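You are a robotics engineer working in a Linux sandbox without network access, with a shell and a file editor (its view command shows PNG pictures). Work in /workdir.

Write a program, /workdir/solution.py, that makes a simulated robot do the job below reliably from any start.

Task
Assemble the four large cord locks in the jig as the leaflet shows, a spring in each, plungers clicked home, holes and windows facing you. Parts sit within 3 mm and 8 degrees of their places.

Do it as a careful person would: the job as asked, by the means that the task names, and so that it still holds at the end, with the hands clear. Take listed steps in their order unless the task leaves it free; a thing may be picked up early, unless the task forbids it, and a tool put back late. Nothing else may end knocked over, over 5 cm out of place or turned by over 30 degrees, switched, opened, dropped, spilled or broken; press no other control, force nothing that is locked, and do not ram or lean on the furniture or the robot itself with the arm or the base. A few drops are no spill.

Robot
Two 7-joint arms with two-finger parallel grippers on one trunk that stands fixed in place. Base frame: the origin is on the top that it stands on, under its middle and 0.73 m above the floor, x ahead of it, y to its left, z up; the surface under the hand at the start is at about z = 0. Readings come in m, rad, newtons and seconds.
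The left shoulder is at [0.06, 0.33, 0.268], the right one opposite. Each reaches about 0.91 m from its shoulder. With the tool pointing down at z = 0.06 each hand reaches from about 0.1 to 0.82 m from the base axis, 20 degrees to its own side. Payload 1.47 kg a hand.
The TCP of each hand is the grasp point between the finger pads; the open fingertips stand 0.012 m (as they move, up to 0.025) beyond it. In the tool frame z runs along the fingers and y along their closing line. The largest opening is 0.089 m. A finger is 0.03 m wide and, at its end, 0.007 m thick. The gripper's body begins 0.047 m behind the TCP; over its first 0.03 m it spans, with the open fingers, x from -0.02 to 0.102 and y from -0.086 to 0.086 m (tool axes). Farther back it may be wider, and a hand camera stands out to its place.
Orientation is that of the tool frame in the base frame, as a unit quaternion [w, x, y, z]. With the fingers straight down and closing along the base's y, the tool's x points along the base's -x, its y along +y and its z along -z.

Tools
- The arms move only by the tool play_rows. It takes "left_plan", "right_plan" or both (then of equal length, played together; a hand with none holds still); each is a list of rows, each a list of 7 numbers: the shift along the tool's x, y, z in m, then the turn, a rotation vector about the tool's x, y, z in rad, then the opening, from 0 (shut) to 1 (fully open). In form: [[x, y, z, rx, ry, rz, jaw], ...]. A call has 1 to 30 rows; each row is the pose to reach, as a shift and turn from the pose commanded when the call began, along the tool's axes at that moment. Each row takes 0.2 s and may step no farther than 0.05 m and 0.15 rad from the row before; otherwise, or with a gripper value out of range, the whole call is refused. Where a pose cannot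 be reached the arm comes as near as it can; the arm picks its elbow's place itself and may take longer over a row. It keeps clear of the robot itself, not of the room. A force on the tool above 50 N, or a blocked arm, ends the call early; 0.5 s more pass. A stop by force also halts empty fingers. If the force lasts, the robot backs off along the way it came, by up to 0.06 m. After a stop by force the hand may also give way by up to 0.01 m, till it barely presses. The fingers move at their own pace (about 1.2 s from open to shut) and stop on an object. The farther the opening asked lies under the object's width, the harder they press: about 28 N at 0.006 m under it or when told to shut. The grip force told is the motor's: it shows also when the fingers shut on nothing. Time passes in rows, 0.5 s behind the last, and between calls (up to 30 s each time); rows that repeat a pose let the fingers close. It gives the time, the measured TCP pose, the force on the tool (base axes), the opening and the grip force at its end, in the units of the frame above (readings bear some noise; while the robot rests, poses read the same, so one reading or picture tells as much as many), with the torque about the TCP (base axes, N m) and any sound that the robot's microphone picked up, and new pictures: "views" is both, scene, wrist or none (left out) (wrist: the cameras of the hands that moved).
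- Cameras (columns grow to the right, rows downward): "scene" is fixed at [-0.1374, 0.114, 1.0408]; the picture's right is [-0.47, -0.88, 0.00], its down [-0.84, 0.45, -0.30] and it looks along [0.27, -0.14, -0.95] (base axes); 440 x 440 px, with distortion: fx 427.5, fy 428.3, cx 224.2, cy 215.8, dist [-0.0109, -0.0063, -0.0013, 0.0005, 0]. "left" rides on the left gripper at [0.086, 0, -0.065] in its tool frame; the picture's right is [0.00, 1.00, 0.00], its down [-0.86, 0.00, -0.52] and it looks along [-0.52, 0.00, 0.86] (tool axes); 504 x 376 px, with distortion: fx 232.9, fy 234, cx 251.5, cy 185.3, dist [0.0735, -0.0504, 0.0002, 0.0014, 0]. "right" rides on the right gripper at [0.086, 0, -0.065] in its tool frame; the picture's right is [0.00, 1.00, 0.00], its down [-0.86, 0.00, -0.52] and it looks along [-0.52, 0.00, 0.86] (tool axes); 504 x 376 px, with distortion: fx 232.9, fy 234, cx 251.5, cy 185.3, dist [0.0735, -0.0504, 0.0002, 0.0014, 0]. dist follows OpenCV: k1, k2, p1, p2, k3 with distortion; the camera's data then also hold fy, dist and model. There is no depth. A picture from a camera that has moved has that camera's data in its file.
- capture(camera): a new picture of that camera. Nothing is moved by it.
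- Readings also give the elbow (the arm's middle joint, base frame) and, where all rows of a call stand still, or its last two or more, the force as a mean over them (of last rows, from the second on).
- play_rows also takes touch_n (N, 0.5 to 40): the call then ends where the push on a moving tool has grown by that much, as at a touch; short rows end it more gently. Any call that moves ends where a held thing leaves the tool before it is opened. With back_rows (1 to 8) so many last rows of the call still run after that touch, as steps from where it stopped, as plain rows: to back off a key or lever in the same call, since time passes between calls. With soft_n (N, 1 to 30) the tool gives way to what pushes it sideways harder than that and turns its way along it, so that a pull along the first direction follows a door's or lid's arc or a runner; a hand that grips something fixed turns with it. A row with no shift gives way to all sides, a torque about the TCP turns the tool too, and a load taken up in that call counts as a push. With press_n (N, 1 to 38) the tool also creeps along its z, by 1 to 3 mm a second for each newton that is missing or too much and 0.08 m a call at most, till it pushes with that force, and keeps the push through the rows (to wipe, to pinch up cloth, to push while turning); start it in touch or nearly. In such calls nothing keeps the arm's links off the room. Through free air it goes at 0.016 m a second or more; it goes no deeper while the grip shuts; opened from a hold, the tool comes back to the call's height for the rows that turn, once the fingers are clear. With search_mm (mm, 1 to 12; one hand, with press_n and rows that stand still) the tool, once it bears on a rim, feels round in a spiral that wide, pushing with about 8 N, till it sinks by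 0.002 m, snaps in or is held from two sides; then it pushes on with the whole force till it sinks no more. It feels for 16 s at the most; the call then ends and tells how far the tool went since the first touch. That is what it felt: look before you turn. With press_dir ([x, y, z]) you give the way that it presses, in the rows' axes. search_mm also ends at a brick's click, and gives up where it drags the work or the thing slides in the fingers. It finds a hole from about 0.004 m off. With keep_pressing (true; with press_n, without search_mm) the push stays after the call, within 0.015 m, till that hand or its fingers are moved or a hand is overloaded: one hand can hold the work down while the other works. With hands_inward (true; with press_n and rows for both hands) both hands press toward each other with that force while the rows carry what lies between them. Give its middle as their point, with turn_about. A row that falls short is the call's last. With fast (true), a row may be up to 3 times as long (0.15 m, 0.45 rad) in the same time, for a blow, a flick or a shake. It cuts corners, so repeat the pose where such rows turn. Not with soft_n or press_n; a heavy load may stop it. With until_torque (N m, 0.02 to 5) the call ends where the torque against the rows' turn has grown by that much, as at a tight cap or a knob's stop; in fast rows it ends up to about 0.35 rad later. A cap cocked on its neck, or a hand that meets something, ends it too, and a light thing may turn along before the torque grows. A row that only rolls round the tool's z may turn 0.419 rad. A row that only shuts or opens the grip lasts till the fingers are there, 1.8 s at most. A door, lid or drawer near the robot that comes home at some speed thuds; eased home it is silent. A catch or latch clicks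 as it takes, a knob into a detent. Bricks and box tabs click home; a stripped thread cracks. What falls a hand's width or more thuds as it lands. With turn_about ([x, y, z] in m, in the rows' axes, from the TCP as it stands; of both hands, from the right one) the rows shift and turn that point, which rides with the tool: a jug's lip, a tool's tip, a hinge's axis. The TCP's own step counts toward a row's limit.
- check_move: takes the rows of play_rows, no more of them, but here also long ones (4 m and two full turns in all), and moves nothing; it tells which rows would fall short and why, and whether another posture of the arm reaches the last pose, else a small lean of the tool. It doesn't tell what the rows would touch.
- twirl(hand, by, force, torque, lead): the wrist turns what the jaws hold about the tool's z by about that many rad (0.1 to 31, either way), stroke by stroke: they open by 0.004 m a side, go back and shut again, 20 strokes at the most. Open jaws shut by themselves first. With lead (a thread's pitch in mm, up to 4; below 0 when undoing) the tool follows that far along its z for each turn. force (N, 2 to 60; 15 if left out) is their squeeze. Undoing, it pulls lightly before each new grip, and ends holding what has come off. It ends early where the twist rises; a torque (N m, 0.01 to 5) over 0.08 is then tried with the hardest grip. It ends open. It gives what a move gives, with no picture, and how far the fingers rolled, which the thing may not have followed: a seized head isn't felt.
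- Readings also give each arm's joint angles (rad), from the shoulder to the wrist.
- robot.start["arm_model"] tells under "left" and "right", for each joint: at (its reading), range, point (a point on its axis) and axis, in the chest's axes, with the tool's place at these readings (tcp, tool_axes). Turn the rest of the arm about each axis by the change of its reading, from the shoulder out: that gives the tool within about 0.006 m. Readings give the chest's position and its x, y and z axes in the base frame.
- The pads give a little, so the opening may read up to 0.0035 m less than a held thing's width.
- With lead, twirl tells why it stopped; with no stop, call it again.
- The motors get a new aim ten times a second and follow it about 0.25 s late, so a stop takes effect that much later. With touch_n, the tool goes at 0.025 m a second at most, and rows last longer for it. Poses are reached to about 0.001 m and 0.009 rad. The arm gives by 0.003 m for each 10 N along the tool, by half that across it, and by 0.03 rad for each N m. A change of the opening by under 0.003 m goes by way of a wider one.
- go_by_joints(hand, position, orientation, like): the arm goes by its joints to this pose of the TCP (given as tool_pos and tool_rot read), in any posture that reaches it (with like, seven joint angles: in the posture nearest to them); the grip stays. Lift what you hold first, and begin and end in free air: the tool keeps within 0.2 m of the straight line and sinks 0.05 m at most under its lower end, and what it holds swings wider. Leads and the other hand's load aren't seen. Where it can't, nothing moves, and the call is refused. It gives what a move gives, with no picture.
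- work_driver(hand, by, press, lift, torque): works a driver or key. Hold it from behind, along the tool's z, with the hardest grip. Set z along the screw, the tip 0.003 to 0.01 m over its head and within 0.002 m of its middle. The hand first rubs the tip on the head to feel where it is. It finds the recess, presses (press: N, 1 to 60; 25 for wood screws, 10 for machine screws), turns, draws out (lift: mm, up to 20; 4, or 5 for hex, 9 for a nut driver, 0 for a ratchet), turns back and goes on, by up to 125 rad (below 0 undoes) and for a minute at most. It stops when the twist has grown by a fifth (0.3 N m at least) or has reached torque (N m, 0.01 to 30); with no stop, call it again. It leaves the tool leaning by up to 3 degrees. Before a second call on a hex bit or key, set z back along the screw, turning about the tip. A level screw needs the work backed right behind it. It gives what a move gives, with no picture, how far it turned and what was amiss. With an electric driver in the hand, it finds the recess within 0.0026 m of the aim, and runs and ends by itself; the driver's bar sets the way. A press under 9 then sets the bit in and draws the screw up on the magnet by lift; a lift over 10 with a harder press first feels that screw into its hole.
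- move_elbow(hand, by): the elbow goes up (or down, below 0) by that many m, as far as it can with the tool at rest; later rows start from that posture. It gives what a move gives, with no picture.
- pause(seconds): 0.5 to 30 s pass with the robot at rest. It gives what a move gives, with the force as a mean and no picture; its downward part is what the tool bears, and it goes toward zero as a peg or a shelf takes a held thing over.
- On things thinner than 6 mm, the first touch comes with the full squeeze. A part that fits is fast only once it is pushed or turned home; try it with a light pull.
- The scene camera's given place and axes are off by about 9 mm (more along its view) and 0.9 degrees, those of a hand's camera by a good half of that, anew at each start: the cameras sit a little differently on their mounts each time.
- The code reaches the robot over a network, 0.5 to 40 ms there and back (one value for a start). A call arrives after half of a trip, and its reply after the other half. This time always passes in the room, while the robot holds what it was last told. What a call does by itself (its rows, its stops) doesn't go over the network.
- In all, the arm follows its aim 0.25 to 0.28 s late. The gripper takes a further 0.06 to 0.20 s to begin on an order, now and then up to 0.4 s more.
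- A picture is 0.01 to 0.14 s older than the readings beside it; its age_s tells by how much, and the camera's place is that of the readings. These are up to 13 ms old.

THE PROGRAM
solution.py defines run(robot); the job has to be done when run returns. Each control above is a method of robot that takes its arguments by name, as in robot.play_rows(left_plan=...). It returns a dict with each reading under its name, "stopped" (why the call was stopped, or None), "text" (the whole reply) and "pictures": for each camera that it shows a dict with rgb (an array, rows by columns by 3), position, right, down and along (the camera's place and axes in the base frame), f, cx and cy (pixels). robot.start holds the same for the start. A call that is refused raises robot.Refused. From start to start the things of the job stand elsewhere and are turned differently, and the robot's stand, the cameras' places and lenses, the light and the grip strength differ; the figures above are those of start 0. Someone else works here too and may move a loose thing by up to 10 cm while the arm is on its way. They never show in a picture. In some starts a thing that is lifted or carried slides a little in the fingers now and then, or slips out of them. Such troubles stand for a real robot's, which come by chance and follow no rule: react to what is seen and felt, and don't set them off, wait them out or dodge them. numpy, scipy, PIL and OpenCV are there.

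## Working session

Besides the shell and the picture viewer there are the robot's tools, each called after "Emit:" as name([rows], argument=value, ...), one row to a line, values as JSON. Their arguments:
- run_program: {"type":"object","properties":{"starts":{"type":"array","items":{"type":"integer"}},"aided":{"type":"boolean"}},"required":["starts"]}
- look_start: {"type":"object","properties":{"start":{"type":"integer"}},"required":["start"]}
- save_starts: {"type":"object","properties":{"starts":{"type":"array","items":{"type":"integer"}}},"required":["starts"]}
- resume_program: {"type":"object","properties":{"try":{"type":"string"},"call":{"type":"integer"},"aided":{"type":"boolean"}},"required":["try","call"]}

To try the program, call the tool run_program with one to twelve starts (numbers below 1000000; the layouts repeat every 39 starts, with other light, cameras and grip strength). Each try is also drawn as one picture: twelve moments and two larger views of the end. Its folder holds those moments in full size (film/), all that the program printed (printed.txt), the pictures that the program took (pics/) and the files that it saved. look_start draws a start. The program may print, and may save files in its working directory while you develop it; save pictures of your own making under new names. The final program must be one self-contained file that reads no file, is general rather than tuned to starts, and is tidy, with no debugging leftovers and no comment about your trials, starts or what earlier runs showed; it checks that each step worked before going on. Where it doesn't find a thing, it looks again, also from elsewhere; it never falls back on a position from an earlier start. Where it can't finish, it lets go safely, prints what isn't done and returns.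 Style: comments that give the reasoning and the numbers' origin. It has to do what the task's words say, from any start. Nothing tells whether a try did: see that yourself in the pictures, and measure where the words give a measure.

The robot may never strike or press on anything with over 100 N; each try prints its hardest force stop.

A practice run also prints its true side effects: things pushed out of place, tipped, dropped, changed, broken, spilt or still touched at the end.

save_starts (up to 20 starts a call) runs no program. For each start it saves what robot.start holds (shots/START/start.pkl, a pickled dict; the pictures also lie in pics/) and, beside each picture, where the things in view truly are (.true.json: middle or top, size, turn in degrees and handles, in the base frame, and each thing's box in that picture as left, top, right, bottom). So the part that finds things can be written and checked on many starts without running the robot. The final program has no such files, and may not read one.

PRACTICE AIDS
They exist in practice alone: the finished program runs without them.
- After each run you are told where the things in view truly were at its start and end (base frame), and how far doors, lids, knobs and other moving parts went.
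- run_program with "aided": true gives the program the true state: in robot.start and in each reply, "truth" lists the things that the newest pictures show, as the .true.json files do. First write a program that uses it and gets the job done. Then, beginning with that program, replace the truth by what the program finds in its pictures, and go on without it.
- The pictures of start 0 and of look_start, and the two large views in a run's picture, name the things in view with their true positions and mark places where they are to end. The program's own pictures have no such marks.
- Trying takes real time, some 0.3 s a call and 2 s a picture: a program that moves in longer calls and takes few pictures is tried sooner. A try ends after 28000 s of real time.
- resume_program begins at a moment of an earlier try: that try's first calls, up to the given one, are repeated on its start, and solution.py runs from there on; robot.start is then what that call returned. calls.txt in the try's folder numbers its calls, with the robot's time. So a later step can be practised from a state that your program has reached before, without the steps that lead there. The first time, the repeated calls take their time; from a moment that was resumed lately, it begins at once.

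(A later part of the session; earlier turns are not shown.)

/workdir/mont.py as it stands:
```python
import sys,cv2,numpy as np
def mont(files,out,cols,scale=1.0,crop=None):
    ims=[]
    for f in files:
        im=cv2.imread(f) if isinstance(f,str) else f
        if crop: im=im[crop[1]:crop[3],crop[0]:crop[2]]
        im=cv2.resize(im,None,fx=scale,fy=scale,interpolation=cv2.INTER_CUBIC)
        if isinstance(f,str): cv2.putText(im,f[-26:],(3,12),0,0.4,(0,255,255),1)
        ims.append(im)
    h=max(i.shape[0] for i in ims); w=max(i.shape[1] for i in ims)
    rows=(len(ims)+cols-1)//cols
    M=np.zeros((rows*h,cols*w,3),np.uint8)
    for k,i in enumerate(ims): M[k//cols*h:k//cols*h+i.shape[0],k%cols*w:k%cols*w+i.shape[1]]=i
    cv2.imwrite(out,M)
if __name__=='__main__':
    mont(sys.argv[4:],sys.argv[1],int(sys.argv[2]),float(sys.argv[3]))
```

View /workdir/v/d.png

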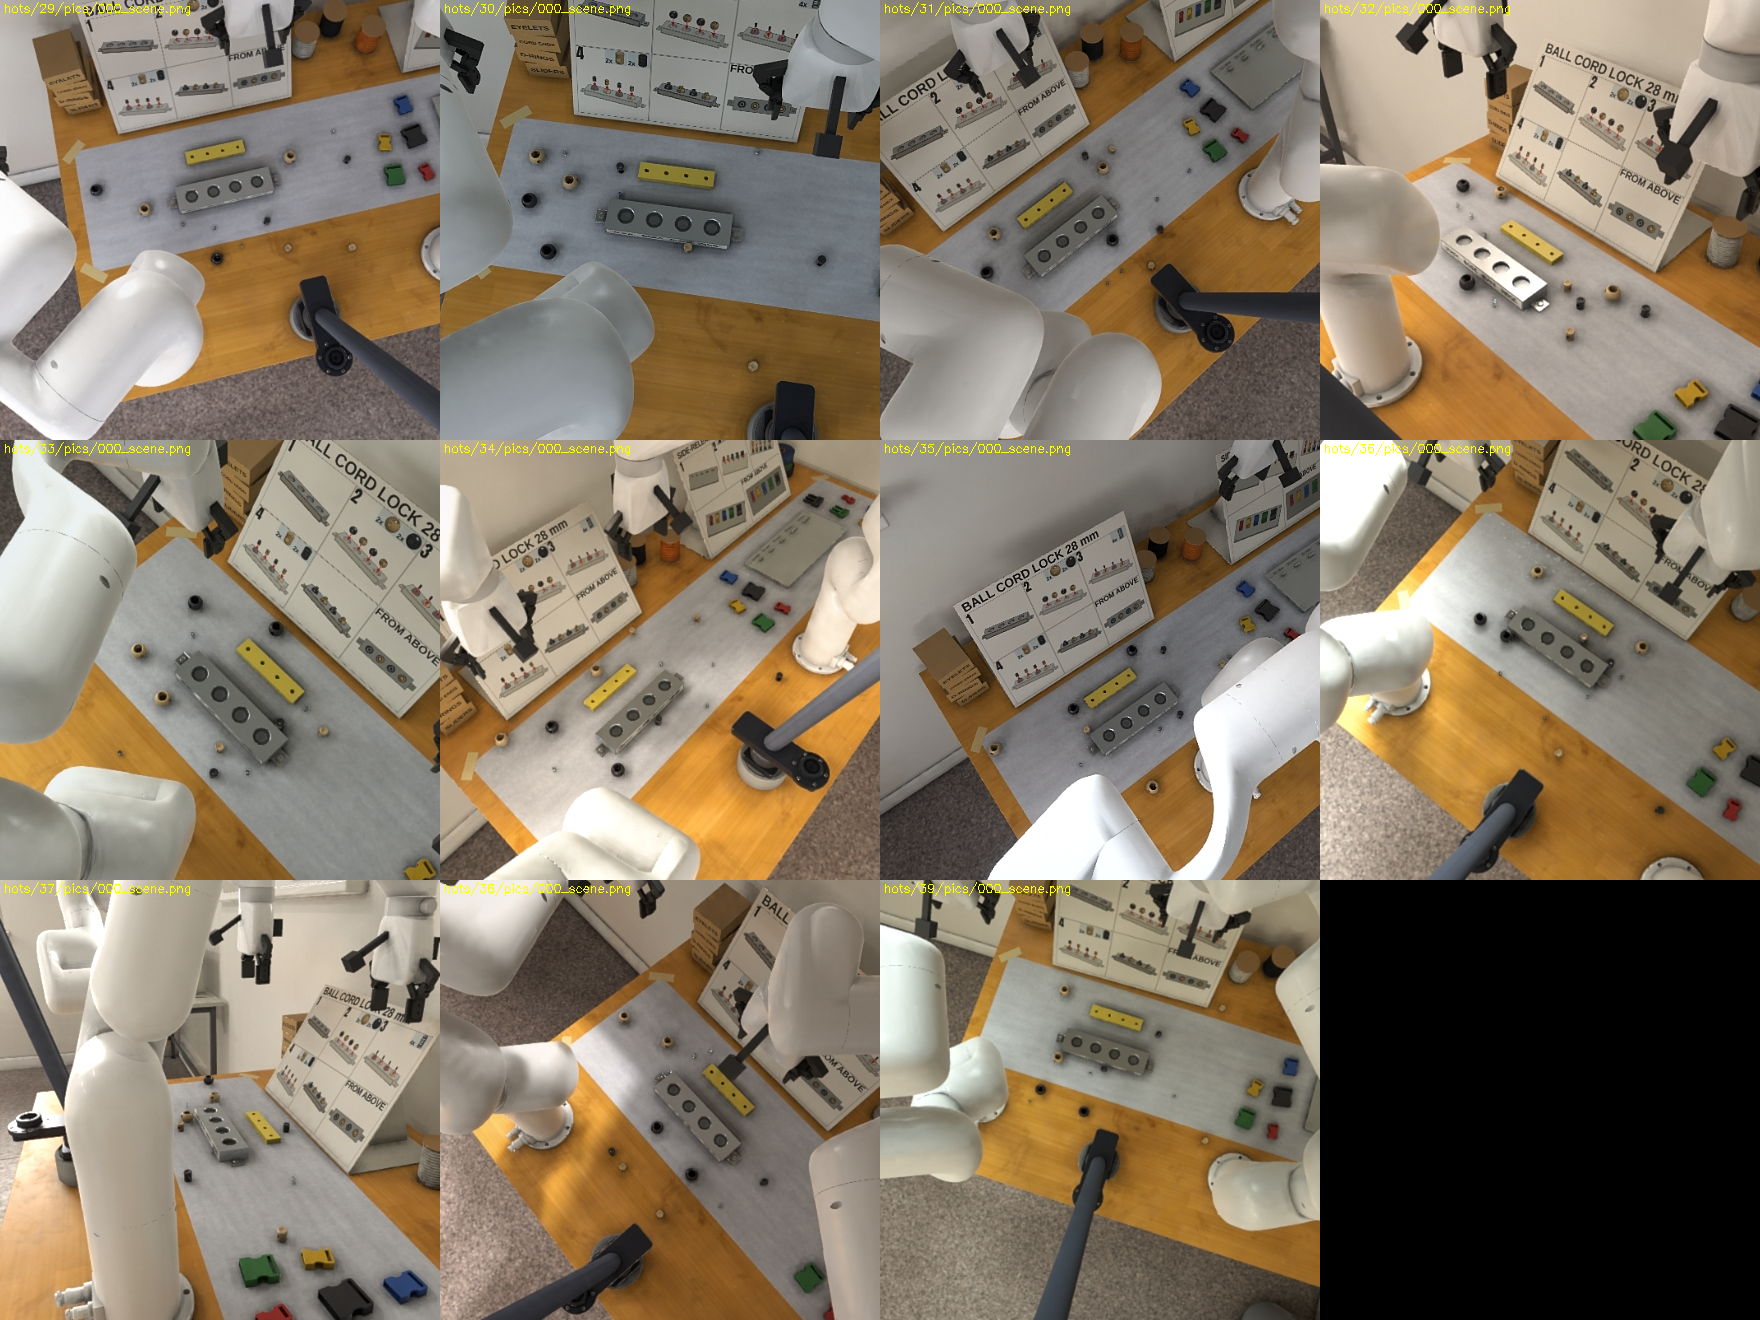

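```bash
cd /workdir; cat > base.py <<'E'
import numpy as np, cv2, pickle, time
from scipy.spatial.transform import Rotation as Rot
def quat2R(q): return Rot.from_quat([q[1],q[2],q[3],q[0]]).as_matrix()
def R2quat(R):
    q=Rot.from_matrix(R).as_quat(); return [float(q[3]),float(q[0]),float(q[1]),float(q[2])]
def Rz(a): return Rot.from_rotvec([0,0,a]).as_matrix()
def Ry(a): return Rot.from_rotvec([0,a,0]).as_matrix()
def Rx(a): return Rot.from_rotvec([a,0,0]).as_matrix()
DOWN=np.diag([-1.,1,-1])
def down(yaw=0,pitch=0): return Rz(np.radians(yaw))@Ry(-np.radians(pitch))@DOWN
class Bot:
    def __init__(s,robot):
        s.r=robot; s.last=dict(robot.start); s.jaw={'left':1.,'right':1.}; s.log=[]
    def pose(s,h): return np.array(s.last[h+'_tool_pos']),quat2R(s.last[h+'_tool_rot'])
    def up(s,rep):
        s.last.update(rep); return rep
    def go(s,h,p,R=None,jaw=None,step=0.045,views=None,**kw):
        p0,R0=s.pose(h)
        if R is None: R=R0
        if jaw is not None: s.jaw[h]=jaw
        d=R0.T@(np.array(p)-p0); w=Rot.from_matrix(R0.T@R).as_rotvec()
        n=int(max(1,np.ceil(np.linalg.norm(d)/step),np.ceil(np.linalg.norm(w)/0.14)))
        if n>30:
            s.go(h,p0+R0@d/2,R0@Rot.from_rotvec(w/2).as_matrix(),step=step,**kw); return s.go(h,p,R,step=step,views=views,**kw)
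        rows=[[*map(float,d*(k+1)/n),*map(float,w*(k+1)/n),s.jaw[h]] for k in range(n)]
        if views: kw['views']=views
        rep=s.up(s.r.play_rows(**{h+'_plan':rows},**kw))
        p1,R1=s.pose(h)
        print('go',h,np.round(p,4),'err mm',np.round((p1-p)*1000,1),'deg',np.round(np.degrees(Rot.from_matrix(R1@R.T).as_rotvec()),2),'F',rep[h+'_wrist_force'],'open',rep[h+'_opening'],rep[h+'_grip_force'],'t',rep['t'],rep['stopped'])
        return rep
    def snap(s,cam,tag=''):
        rep=s.r.capture(camera=cam); s.log.append((tag,cam,{k:v for k,v in {**s.last,**rep}.items()})); return rep
    def save(s): pickle.dump(s.log,open('log.pkl','wb'))
E
cat > ex.py <<'E'
def run(robot):
    b=Bot(robot)
    h='right'
    print([m for m in dir(robot) if not m.startswith('_')])
    r=b.go(h,[0.33,0.07,0.27],down(0)); print(r['text']); print(r.keys())
    r=b.snap(h); print(r['text'], r.keys()); print(r.get('truth'))
    b.go(h,[0.33,0.07,0.2],down(0,25)); b.snap(h)
    b.go(h,[0.38,0.16,0.17],down(0,25)); b.snap(h)
    b.go(h,[0.38,-0.02,0.17],down(0,25)); b.snap(h)
    b.go(h,[0.38,0.07,0.09],down(0,25)); b.snap(h)
    b.go(h,[0.28,0.07,0.12],down(0)); b.snap(h)
    b.go(h,[0.28,0.07,0.06],down(0)); b.snap(h)
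    b.go(h,[0.22,0.06,0.055],down(0,20)); b.snap(h)
    b.go(h,[0.22,0.06,0.1],down(0,0));
    b.go(h,[0.215,0.179,0.1],down(0)); b.snap(h)
    b.go(h,[0.215,0.179,0.05],down(0)); b.snap(h)
    b.go(h,[0.215,0.179,0.05],down(60)); b.snap(h)
    b.go(h,[0.215,0.179,0.1],down(0));
    b.go(h,[0.212,-0.13,0.1],down(0)); b.snap(h)
    b.go(h,[0.212,-0.13,0.03],down(0)); b.snap(h)
    b.go(h,[0.212,-0.13,0.1],down(0));
    b.go(h,[0.351,-0.046,0.1],down(0)); b.snap(h)
    b.go(h,[0.351,-0.046,0.04],down(0)); b.snap(h)
    b.go(h,[0.351,-0.046,0.1],down(0));
    for j in (0.7,0.5,0.35,0.2,0.1,0):
        b.go(h,[0.351,-0.046,0.1],down(0),jaw=j); b.snap(h)
    b.save()
E
cat base.py ex.py > solution.py
```

```text
(no output)
```

Emit:
run_program(starts=[0], aided=true)

```text
start 0: the program ran to its end; ended at 37 s after 46 calls; force stops 0; side effects: none; picture: runs/004_start0/film.png
truly, at the start (base frame, m): large lock shell middle [0.104, 0.074, 0.011], turned 163.0 degrees; large lock shell middle [0.387, 0.218, 0.011], turned 64.0 degrees; large lock shell middle [0.123, 0.195, 0.011], turned 102.0 degrees; large lock shell middle [0.215, 0.179, 0.011], turned -106.0 degrees; lock spring middle [0.212, -0.13, 0.007], turned 121.0 degrees; large lock plunger middle [0.351, -0.046, 0.01], turned 6.0 degrees; large lock plunger middle [0.128, -0.235, 0.01], turned -15.0 degrees; large lock plunger middle [0.222, 0.06, 0.01], turned -4.0 degrees; large lock plunger middle [0.467, -0.182, 0.01], turned 71.0 degrees; stock carton middle [0.585, 0.353, 0.147], turned -85.0 degrees; stock carton middle [0.585, 0.347, 0.105], turned -89.0 degrees; stock carton middle [0.585, 0.353, 0.063], turned -93.0 degrees; cord lock leaflet middle [0.55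, 0.067, 0.133], turned -88.0 degrees; spring block middle [0.36, 0.07, 0.006], turned -90.0 degrees; stock carton middle [0.585, 0.347, 0.021], turned -88.0 degrees; cord spool middle [0.575, -0.2, 0.038], turned -160.0 degrees
truly, at the end (base frame, m): large lock shell middle [0.104, 0.074, 0.011], turned 163.0 degrees; large lock shell middle [0.387, 0.218, 0.011], turned 64.0 degrees; large lock shell middle [0.123, 0.195, 0.011], turned 102.0 degrees; large lock shell middle [0.215, 0.179, 0.011], turned -106.0 degrees; large lock plunger middle [0.351, -0.046, 0.01], turned 6.0 degrees; large lock plunger middle [0.128, -0.235, 0.01], turned -15.0 degrees; large lock plunger middle [0.222, 0.06, 0.01], turned -4.0 degrees; large lock plunger middle [0.467, -0.182, 0.01], turned 71.0 degrees; spring block middle [0.36, 0.07, 0.006], turned -90.0 degrees; stock carton middle [0.585, 0.353, 0.147], turned -85.0 degrees; cord lock leaflet middle [0.55, 0.067, 0.133], turned -88.0 degrees; stock carton middle [0.585, 0.347, 0.105], turned -89.0 degrees; stock carton middle [0.585, 0.353, 0.063], turned -93.0 degrees; cord spool middle [0.575, -0.2, 0.038], turned -160.0 degrees; yellow buckle body middle [0.294, -0.32, 0.006], turned -104.0 degrees; stock carton middle [0.585, 0.347, 0.021], turned -88.0 degrees
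2 -0.07 -0.05] F [0.0, 0.2, 0.2] open 0.0888 0.0 t 8.6 None
go right [0.28 0.07 0.12] err mm [ 0.2 -0.9 -1.4] deg [0.   0.23 0.  ] F [0.4, -0.4, 0.4] open 0.0888 0.1 t 10.9 None
go right [0.28 0.07 0.06] err mm [-1.2  0.7 -0.3] deg [-0.23 -0.34  0.  ] F [-1.1, 0.2, 0.1] open 0.0888 0.1 t 11.9 None
go right [0.22  0.06  0.055] err mm [ 1.8 -0.1 -0.7] deg [0.   0.08 0.  ] F [0.0, 0.5, -1.3] open 0.0888 0.1 t 13.2 None
go right [0.22 0.06 0.1 ] err mm [ 0.3  1.8 -0.1] deg [ 0.   -0.11  0.34] F [-0.5, 0.2, 0.9] open 0.0888 0.0 t 14.4 None
go right [0.215 0.179 0.1  ] err mm [-0.2  0.7 -0.5] deg [-0.23  0.11 -0.34] F [-0.3, 0.9, 0.7] open 0.0888 0.0 t 15.7 None
go right [0.215 0.179 0.05 ] err mm [-0.7 -1.3  0.6] deg [0.   0.   0.11] F [-0.3, 0.0, -1.3] open 0.0888 0.0 t 16.9 None
go right [0.215 0.179 0.05 ] err mm [ 0.7 -0.2  0.9] deg [ 0.31 -0.08  0.26] F [-0.2, 0.1, -0.2] open 0.0888 0.0 t 19.0 None
go right [0.215 0.179 0.1  ] err mm [0.  0.3 1.1] deg [ 0.11  0.   -0.34] F [-0.1, -0.1, -0.2] open 0.0888 0.1 t 21.2 None
go right [ 0.212 -0.13   0.1  ] err mm [ 0.2  0.8 -1.9] deg [0.11 0.11 0.  ] F [-0.3, -0.6, -0.3] open 0.0888 0.0 t 23.3 None
go right [ 0.212 -0.13   0.03 ] err mm [ 1.7 -2.8  0. ] deg [-0.11  0.23 -0.11] F [0.0, 0.6, 0.2] open 0.0888 0.1 t 24.3 None
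go right [ 0.212 -0.13   0.1  ] err mm [ 0.3  1.4 -1.5] deg [ 0.   -0.34  0.  ] F [-0.6, 0.4, 0.6] open 0.0888 0.0 t 25.3 None
go right [ 0.351 -0.046  0.1  ] err mm [-0.7 -0.5  1.8] deg [-0.11 -0.11  0.  ] F [-0.1, 0.0, -0.2] open 0.0888 0.0 t 27.4 None
go right [ 0.351 -0.046  0.04 ] err mm [-1.5  1.2  1.7] deg [-0.11  0.11  0.  ] F [-0.3, 0.5, -0.5] open 0.0888 0.2 t 28.4 None
go right [ 0.351 -0.046  0.1  ] err mm [-0.4  1.6 -2.7] deg [0. 0. 0.] F [0.6, 0.6, 0.8] open 0.0888 0.1 t 30.1 None
go right [ 0.351 -0.046  0.1  ] err mm [ 0.2 -0.2  0. ] deg [0. 0. 0.] F [-0.2, 0.1, 0.6] open 0.0618 0.1 t 31.4 None
go right [ 0.351 -0.046  0.1  ] err mm [ 0.2 -0.2  0.8] deg [0. 0. 0.] F [-0.2, -0.4, 0.3] open 0.0444 0.0 t 32.6 None
go right [ 0.351 -0.046  0.1  ] err mm [ 0.2 -0.1 -0.5] deg [0. 0. 0.] F [-0.1, -0.6, -0.5] open 0.0309 0.1 t 33.6 None
go right [ 0.351 -0.046  0.1  ] err mm [ 0.  -1.3  0.7] deg [0. 0. 0.] F [0.7, 0.9, 0.3] open 0.018 0.1 t 34.8 None
go right [ 0.351 -0.046  0.1  ] err mm [ 0.2 -0.3  0.5] deg [0. 0. 0.] F [-0.4, 0.4, -0.1] open 0.0082 0.0 t 36.1 None
go right [ 0.351 -0.046  0.1  ] err mm [ 0.  -0.4 -0.6] deg [0.   0.11 0.  ] F [0.5, 0.0, 0.5] open 0.0 22.4 t 37.1 None
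```

```bash
cd /workdir; ls runs/004_start0 runs/004_start0/pics; head -c 5000 runs/004_start0/printed.txt; head -5 runs/004_start0/calls.txt
```

```text
runs/004_start0:
calls.txt
film
film.png
log.pkl
pics
printed.txt
solution.py

runs/004_start0/pics:
000_left.json
000_left.png
000_right.json
000_right.png
000_scene.json
000_scene.png
002_right.json
002_right.png
004_right.json
004_right.png
007_right.json
007_right.png
009_right.json
009_right.png
011_right.json
011_right.png
014_right.json
014_right.png
016_right.json
016_right.png
018_right.json
018_right.png
021_right.json
021_right.png
024_right.json
024_right.png
026_right.json
026_right.png
030_right.json
030_right.png
032_right.json
032_right.png
035_right.json
035_right.png
038_right.json
038_right.png
041_right.json
041_right.png
043_right.json
043_right.png
046_right.json
046_right.png
048_right.json
048_right.png
050_right.json
050_right.png
052_right.json
052_right.png
['Refused', 'start']
go right [0.33 0.07 0.27] err mm [0.8 3.5 1. ] deg [0. 0. 0.] F [-1.0, -1.4, 0.2] open 0.0888 0.1 t 1.9 None
t: 1.9
left_tool_pos: [0.4465, 0.4596, 0.2647]
left_tool_rot: [0.0, 0.0, 1.0, 0.0]
left_wrist_force: [-0.3, -0.5, 0.5]
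left_moment: [0.02, 0.01, 0.01]
left_opening: 0.0886
left_grip_force: 0.1
left_joint angles: [-1.36, -0.396, 0.904, 2.164, 0.326, 1.246, 2.539]
left_elbow: [0.0831, 0.2387, 0.5528]
right_tool_pos: [0.3308, 0.0735, 0.271]
right_tool_rot: [0.0, 0.0, 1.0, 0.0]
right_wrist_force: [-1.0, -1.4, 0.2]
right_moment: [-0.01, 0.02, -0.03]
right_opening: 0.0888
right_grip_force: 0.1
right_joint angles: [0.784, 0.03, 0.199, 1.881, -0.007, 1.23, -2.157]
right_elbow: [0.0937, -0.2797, 0.5582]
right joints allow a turn about the tool's z of: [5.061, -0.873]
chest position: [0.0, -0.0, 0.268]
chest axes: [[1.0, 0.0, 0.0], [0.0, 1.0, 0.0], [0.0, 0.0, 1.0]]
dict_keys(['stopped', 'text', 't', 'left_tool_pos', 'left_tool_rot', 'left_wrist_force', 'left_moment', 'left_opening', 'left_grip_force', 'left_joint angles', 'left_elbow', 'right_tool_pos', 'right_tool_rot', 'right_wrist_force', 'right_moment', 'right_opening', 'right_grip_force', 'right_joint angles', 'right_elbow', "right joints allow a turn about the tool's z of", 'chest position', 'chest axes', 'truth', 'pictures'])
taken dict_keys(['stopped', 'text', 'taken', 'truth', 'pictures'])
[{'name': 'large lock shell', 'centre': [0.104, 0.074, 0.011], 'size': [0.027, 0.027, 0.022], 'yaw': 163.0, 'tilt': 0, 'foot_top_z': [0.0, 0.022]}, {'name': 'large lock shell', 'centre': [0.387, 0.218, 0.011], 'size': [0.027, 0.027, 0.022], 'yaw': 64.0, 'tilt': 0, 'foot_top_z': [0.0, 0.022]}, {'name': 'large lock shell', 'centre': [0.123, 0.195, 0.011], 'size': [0.027, 0.027, 0.022], 'yaw': 102.0, 'tilt': 0, 'foot_top_z': [0.0, 0.022]}, {'name': 'large lock shell', 'centre': [0.215, 0.179, 0.011], 'size': [0.027, 0.027, 0.022], 'yaw': -106.0, 'tilt': 0, 'foot_top_z': [0.0, 0.022]}, {'name': 'lock spring', 'centre': [0.212, -0.13, 0.007], 'size': [0.007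, 0.007, 0.014], 'yaw': 121.0, 'tilt': 0, 'foot_top_z': [0.0, 0.014]}, {'name': 'large lock plunger', 'centre': [0.351, -0.046, 0.01], 'size': [0.014, 0.014, 0.019], 'yaw': 6.0, 'tilt': 0, 'foot_top_z': [0.0, 0.019]}, {'name': 'large lock plunger', 'centre': [0.128, -0.235, 0.01], 'size': [0.014, 0.014, 0.019], 'yaw': -15.0, 'tilt': 0, 'foot_top_z': [0.0, 0.019]}, {'name': 'large lock plunger', 'centre': [0.222, 0.06, 0.01], 'size': [0.014, 0.014, 0.019], 'yaw': -4.0, 'tilt': 0, 'foot_top_z': [0.0, 0.019]}, {'name': 'large lock plunger', 'centre': [0.467, -0.182, 0.01], 'size': [0.014, 0.014, 0.019], 'yaw': 71.0, 'tilt': 0, 'foot_top_z': [0.0, 0.019]}, {'name': 'stock carton', 'centre': [0.585, 0.353, 0.147], 'size': [0.08, 0.1, 0.042], 'yaw': -85.0, 'tilt': 0, 'foot_top_z': [0.126, 0.168]}, {'name': 'stock carton', 'centre': [0.585, 0.347, 0.105], 'size': [0.08, 0.1, 0.042], 'yaw': -89.0, 'tilt': 0, 'foot_top_z': [0.084, 0.126]}, {'name': 'spring block', 'centre': [0.36, 0.07, 0.006], 'size': [0.136, 0.03, 0.012], 'yaw': -90.0, 'tilt': 0, 'foot_top_z': [0.0, 0.012]}, {'name': 'stock carton', 'centre': [0.585, 0.353, 0.063], 'size': [0.08, 0.1, 0.042], 'yaw': -93.0, 'tilt': 0, 'foot_top_z': [0.042, 0.084]}, {'name': 'cord lock leaflet', 'centre': [0.55, 0.067, 0.133], 'size': [0.42, 0.193, 0.265], 'yaw': -88.0, 'tilt': 0, 'foot_top_z': [0.0, 0.265]}, {'name': 'stock carton', 'centre': [0.585, 0.347, 0.021], 'size': [0.08, 0.1, 0.042], 'yaw': -88.0, 'tilt': 0, 'foot_top_z': [0.0, 0.042]}, {'name': 'cord spool', 'centre': [0.575, -0.2, 0.038], 'size': [0.058, 0.058, 0.075], 'yaw': -160.0, 'tilt': 0, 'foot_top_z': [0.0, 0.075]}]
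go right [0.33 0.07 0.2 ] err mm [-0.1 -3.5 -0.2] deg [-0.14  0.29  0.09] F [0.0, -0.6, -0.6] open 0.0888 0.1 t 4.1 None
go right [0.38 0.16 0.17] err mm [ 1.  -1.6 -0.6] deg [-0.14 -0.18  0.09] F [-0.1, 0.4, 1.2] open 0.0888 0.1 t 5.3 None
go right [ 0.38 -0.02  0.17] err mm [-1.1  2.3  2.8] deg [ 0.63 -0.07 -0.21] F [0.0, 0.1, 0.6] open 0.0888 0.2 t 6.7 None
go right [0.38 0.07 0.09] err mm [-0.9 -1.5 -2.2] deg [-0.22 -0.07 -0.05] F [0.0, 0.2, 0.2] open 0.0888 0.0 t 8.6 None
go right [0.28 0.07 0.12] err mm [ 0.2 -0.9 -1.4] deg [0.   0.23 0.  ] F [0.4, -0.4, 0.4] open 0.0888 0.1 t 10.9 None
go right [0.28 0.07 0.06] err mm [-1.2  0.7 -0.3] deg [-0.23 -0.34  0.  ] F [-1.1, 0.2, 0.1] open 0.0888 0.1 t 11.9 None
go right [0.22  0.06  0.055] err mm [ 1.8 -0.1 -0.7] deg [0.   0.08 0.  ] F [0.0, 0.5, -1.3] open 0.0888 0.1 t 13.2 None
go right [0.22 0.06 0.1 ] err mm [ 0.3  1.8 -0.1] deg [ 0.   -0.11  0.34] F [-0.5, 0.2, 0.9] open 0.0888 0.0 t 14.4 None
go right [0.215 0.179 0.1  ] err mm [-0.2  0.7 -0.5] deg [-0.23  0.11 -0.34] F [-0.3, 0.9, 0.7] open 0.0888 0.0 t 15.7 None
go right [0.215 0.179 0.05 ] err mm [-0.7 -1.3  0.6] deg [0.   0.   0.11] F [-0.3, 0.0, -1.3] open 0.0888 0.0 t 16.9 None
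go right [0.215 0.179 0.05 ] err mm [ 0.7 -0.2  0.9] deg [ 0.31 -0.08  0.26] F [-0.2, 0.1 1.9 s play_rows
2 2.0 s capture
3 4.1 s play_rows
4 4.1 s capture
5 5.3 s play_rows
```

View /workdir/runs/004_start0/film.png

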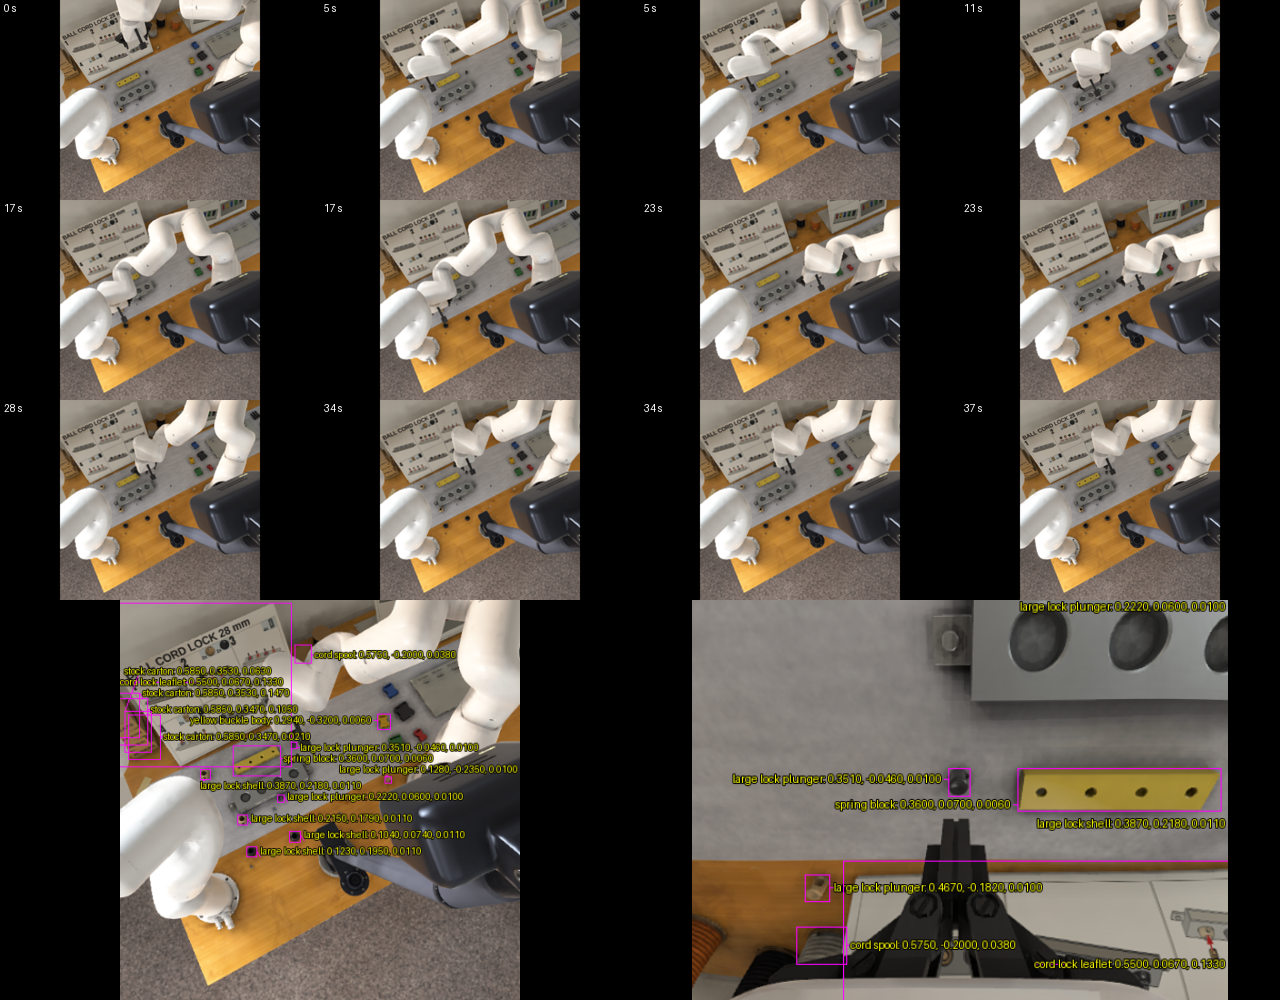

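```bash
cd /workdir; python3 -c "
from mont import *
import glob
F=sorted(glob.glob('runs/004_start0/pics/*_right.png'))[1:]
I=[cv2.imread(f)[::-1,::-1].copy() for f in F]
mont(I[1:5],'v/a.png',2,1.9)
mont(I[5:11],'v/b.png',2,1.7)
mont(I[11:21],'v/c.png',3,1.2)
"
```

```text
(no output)
```

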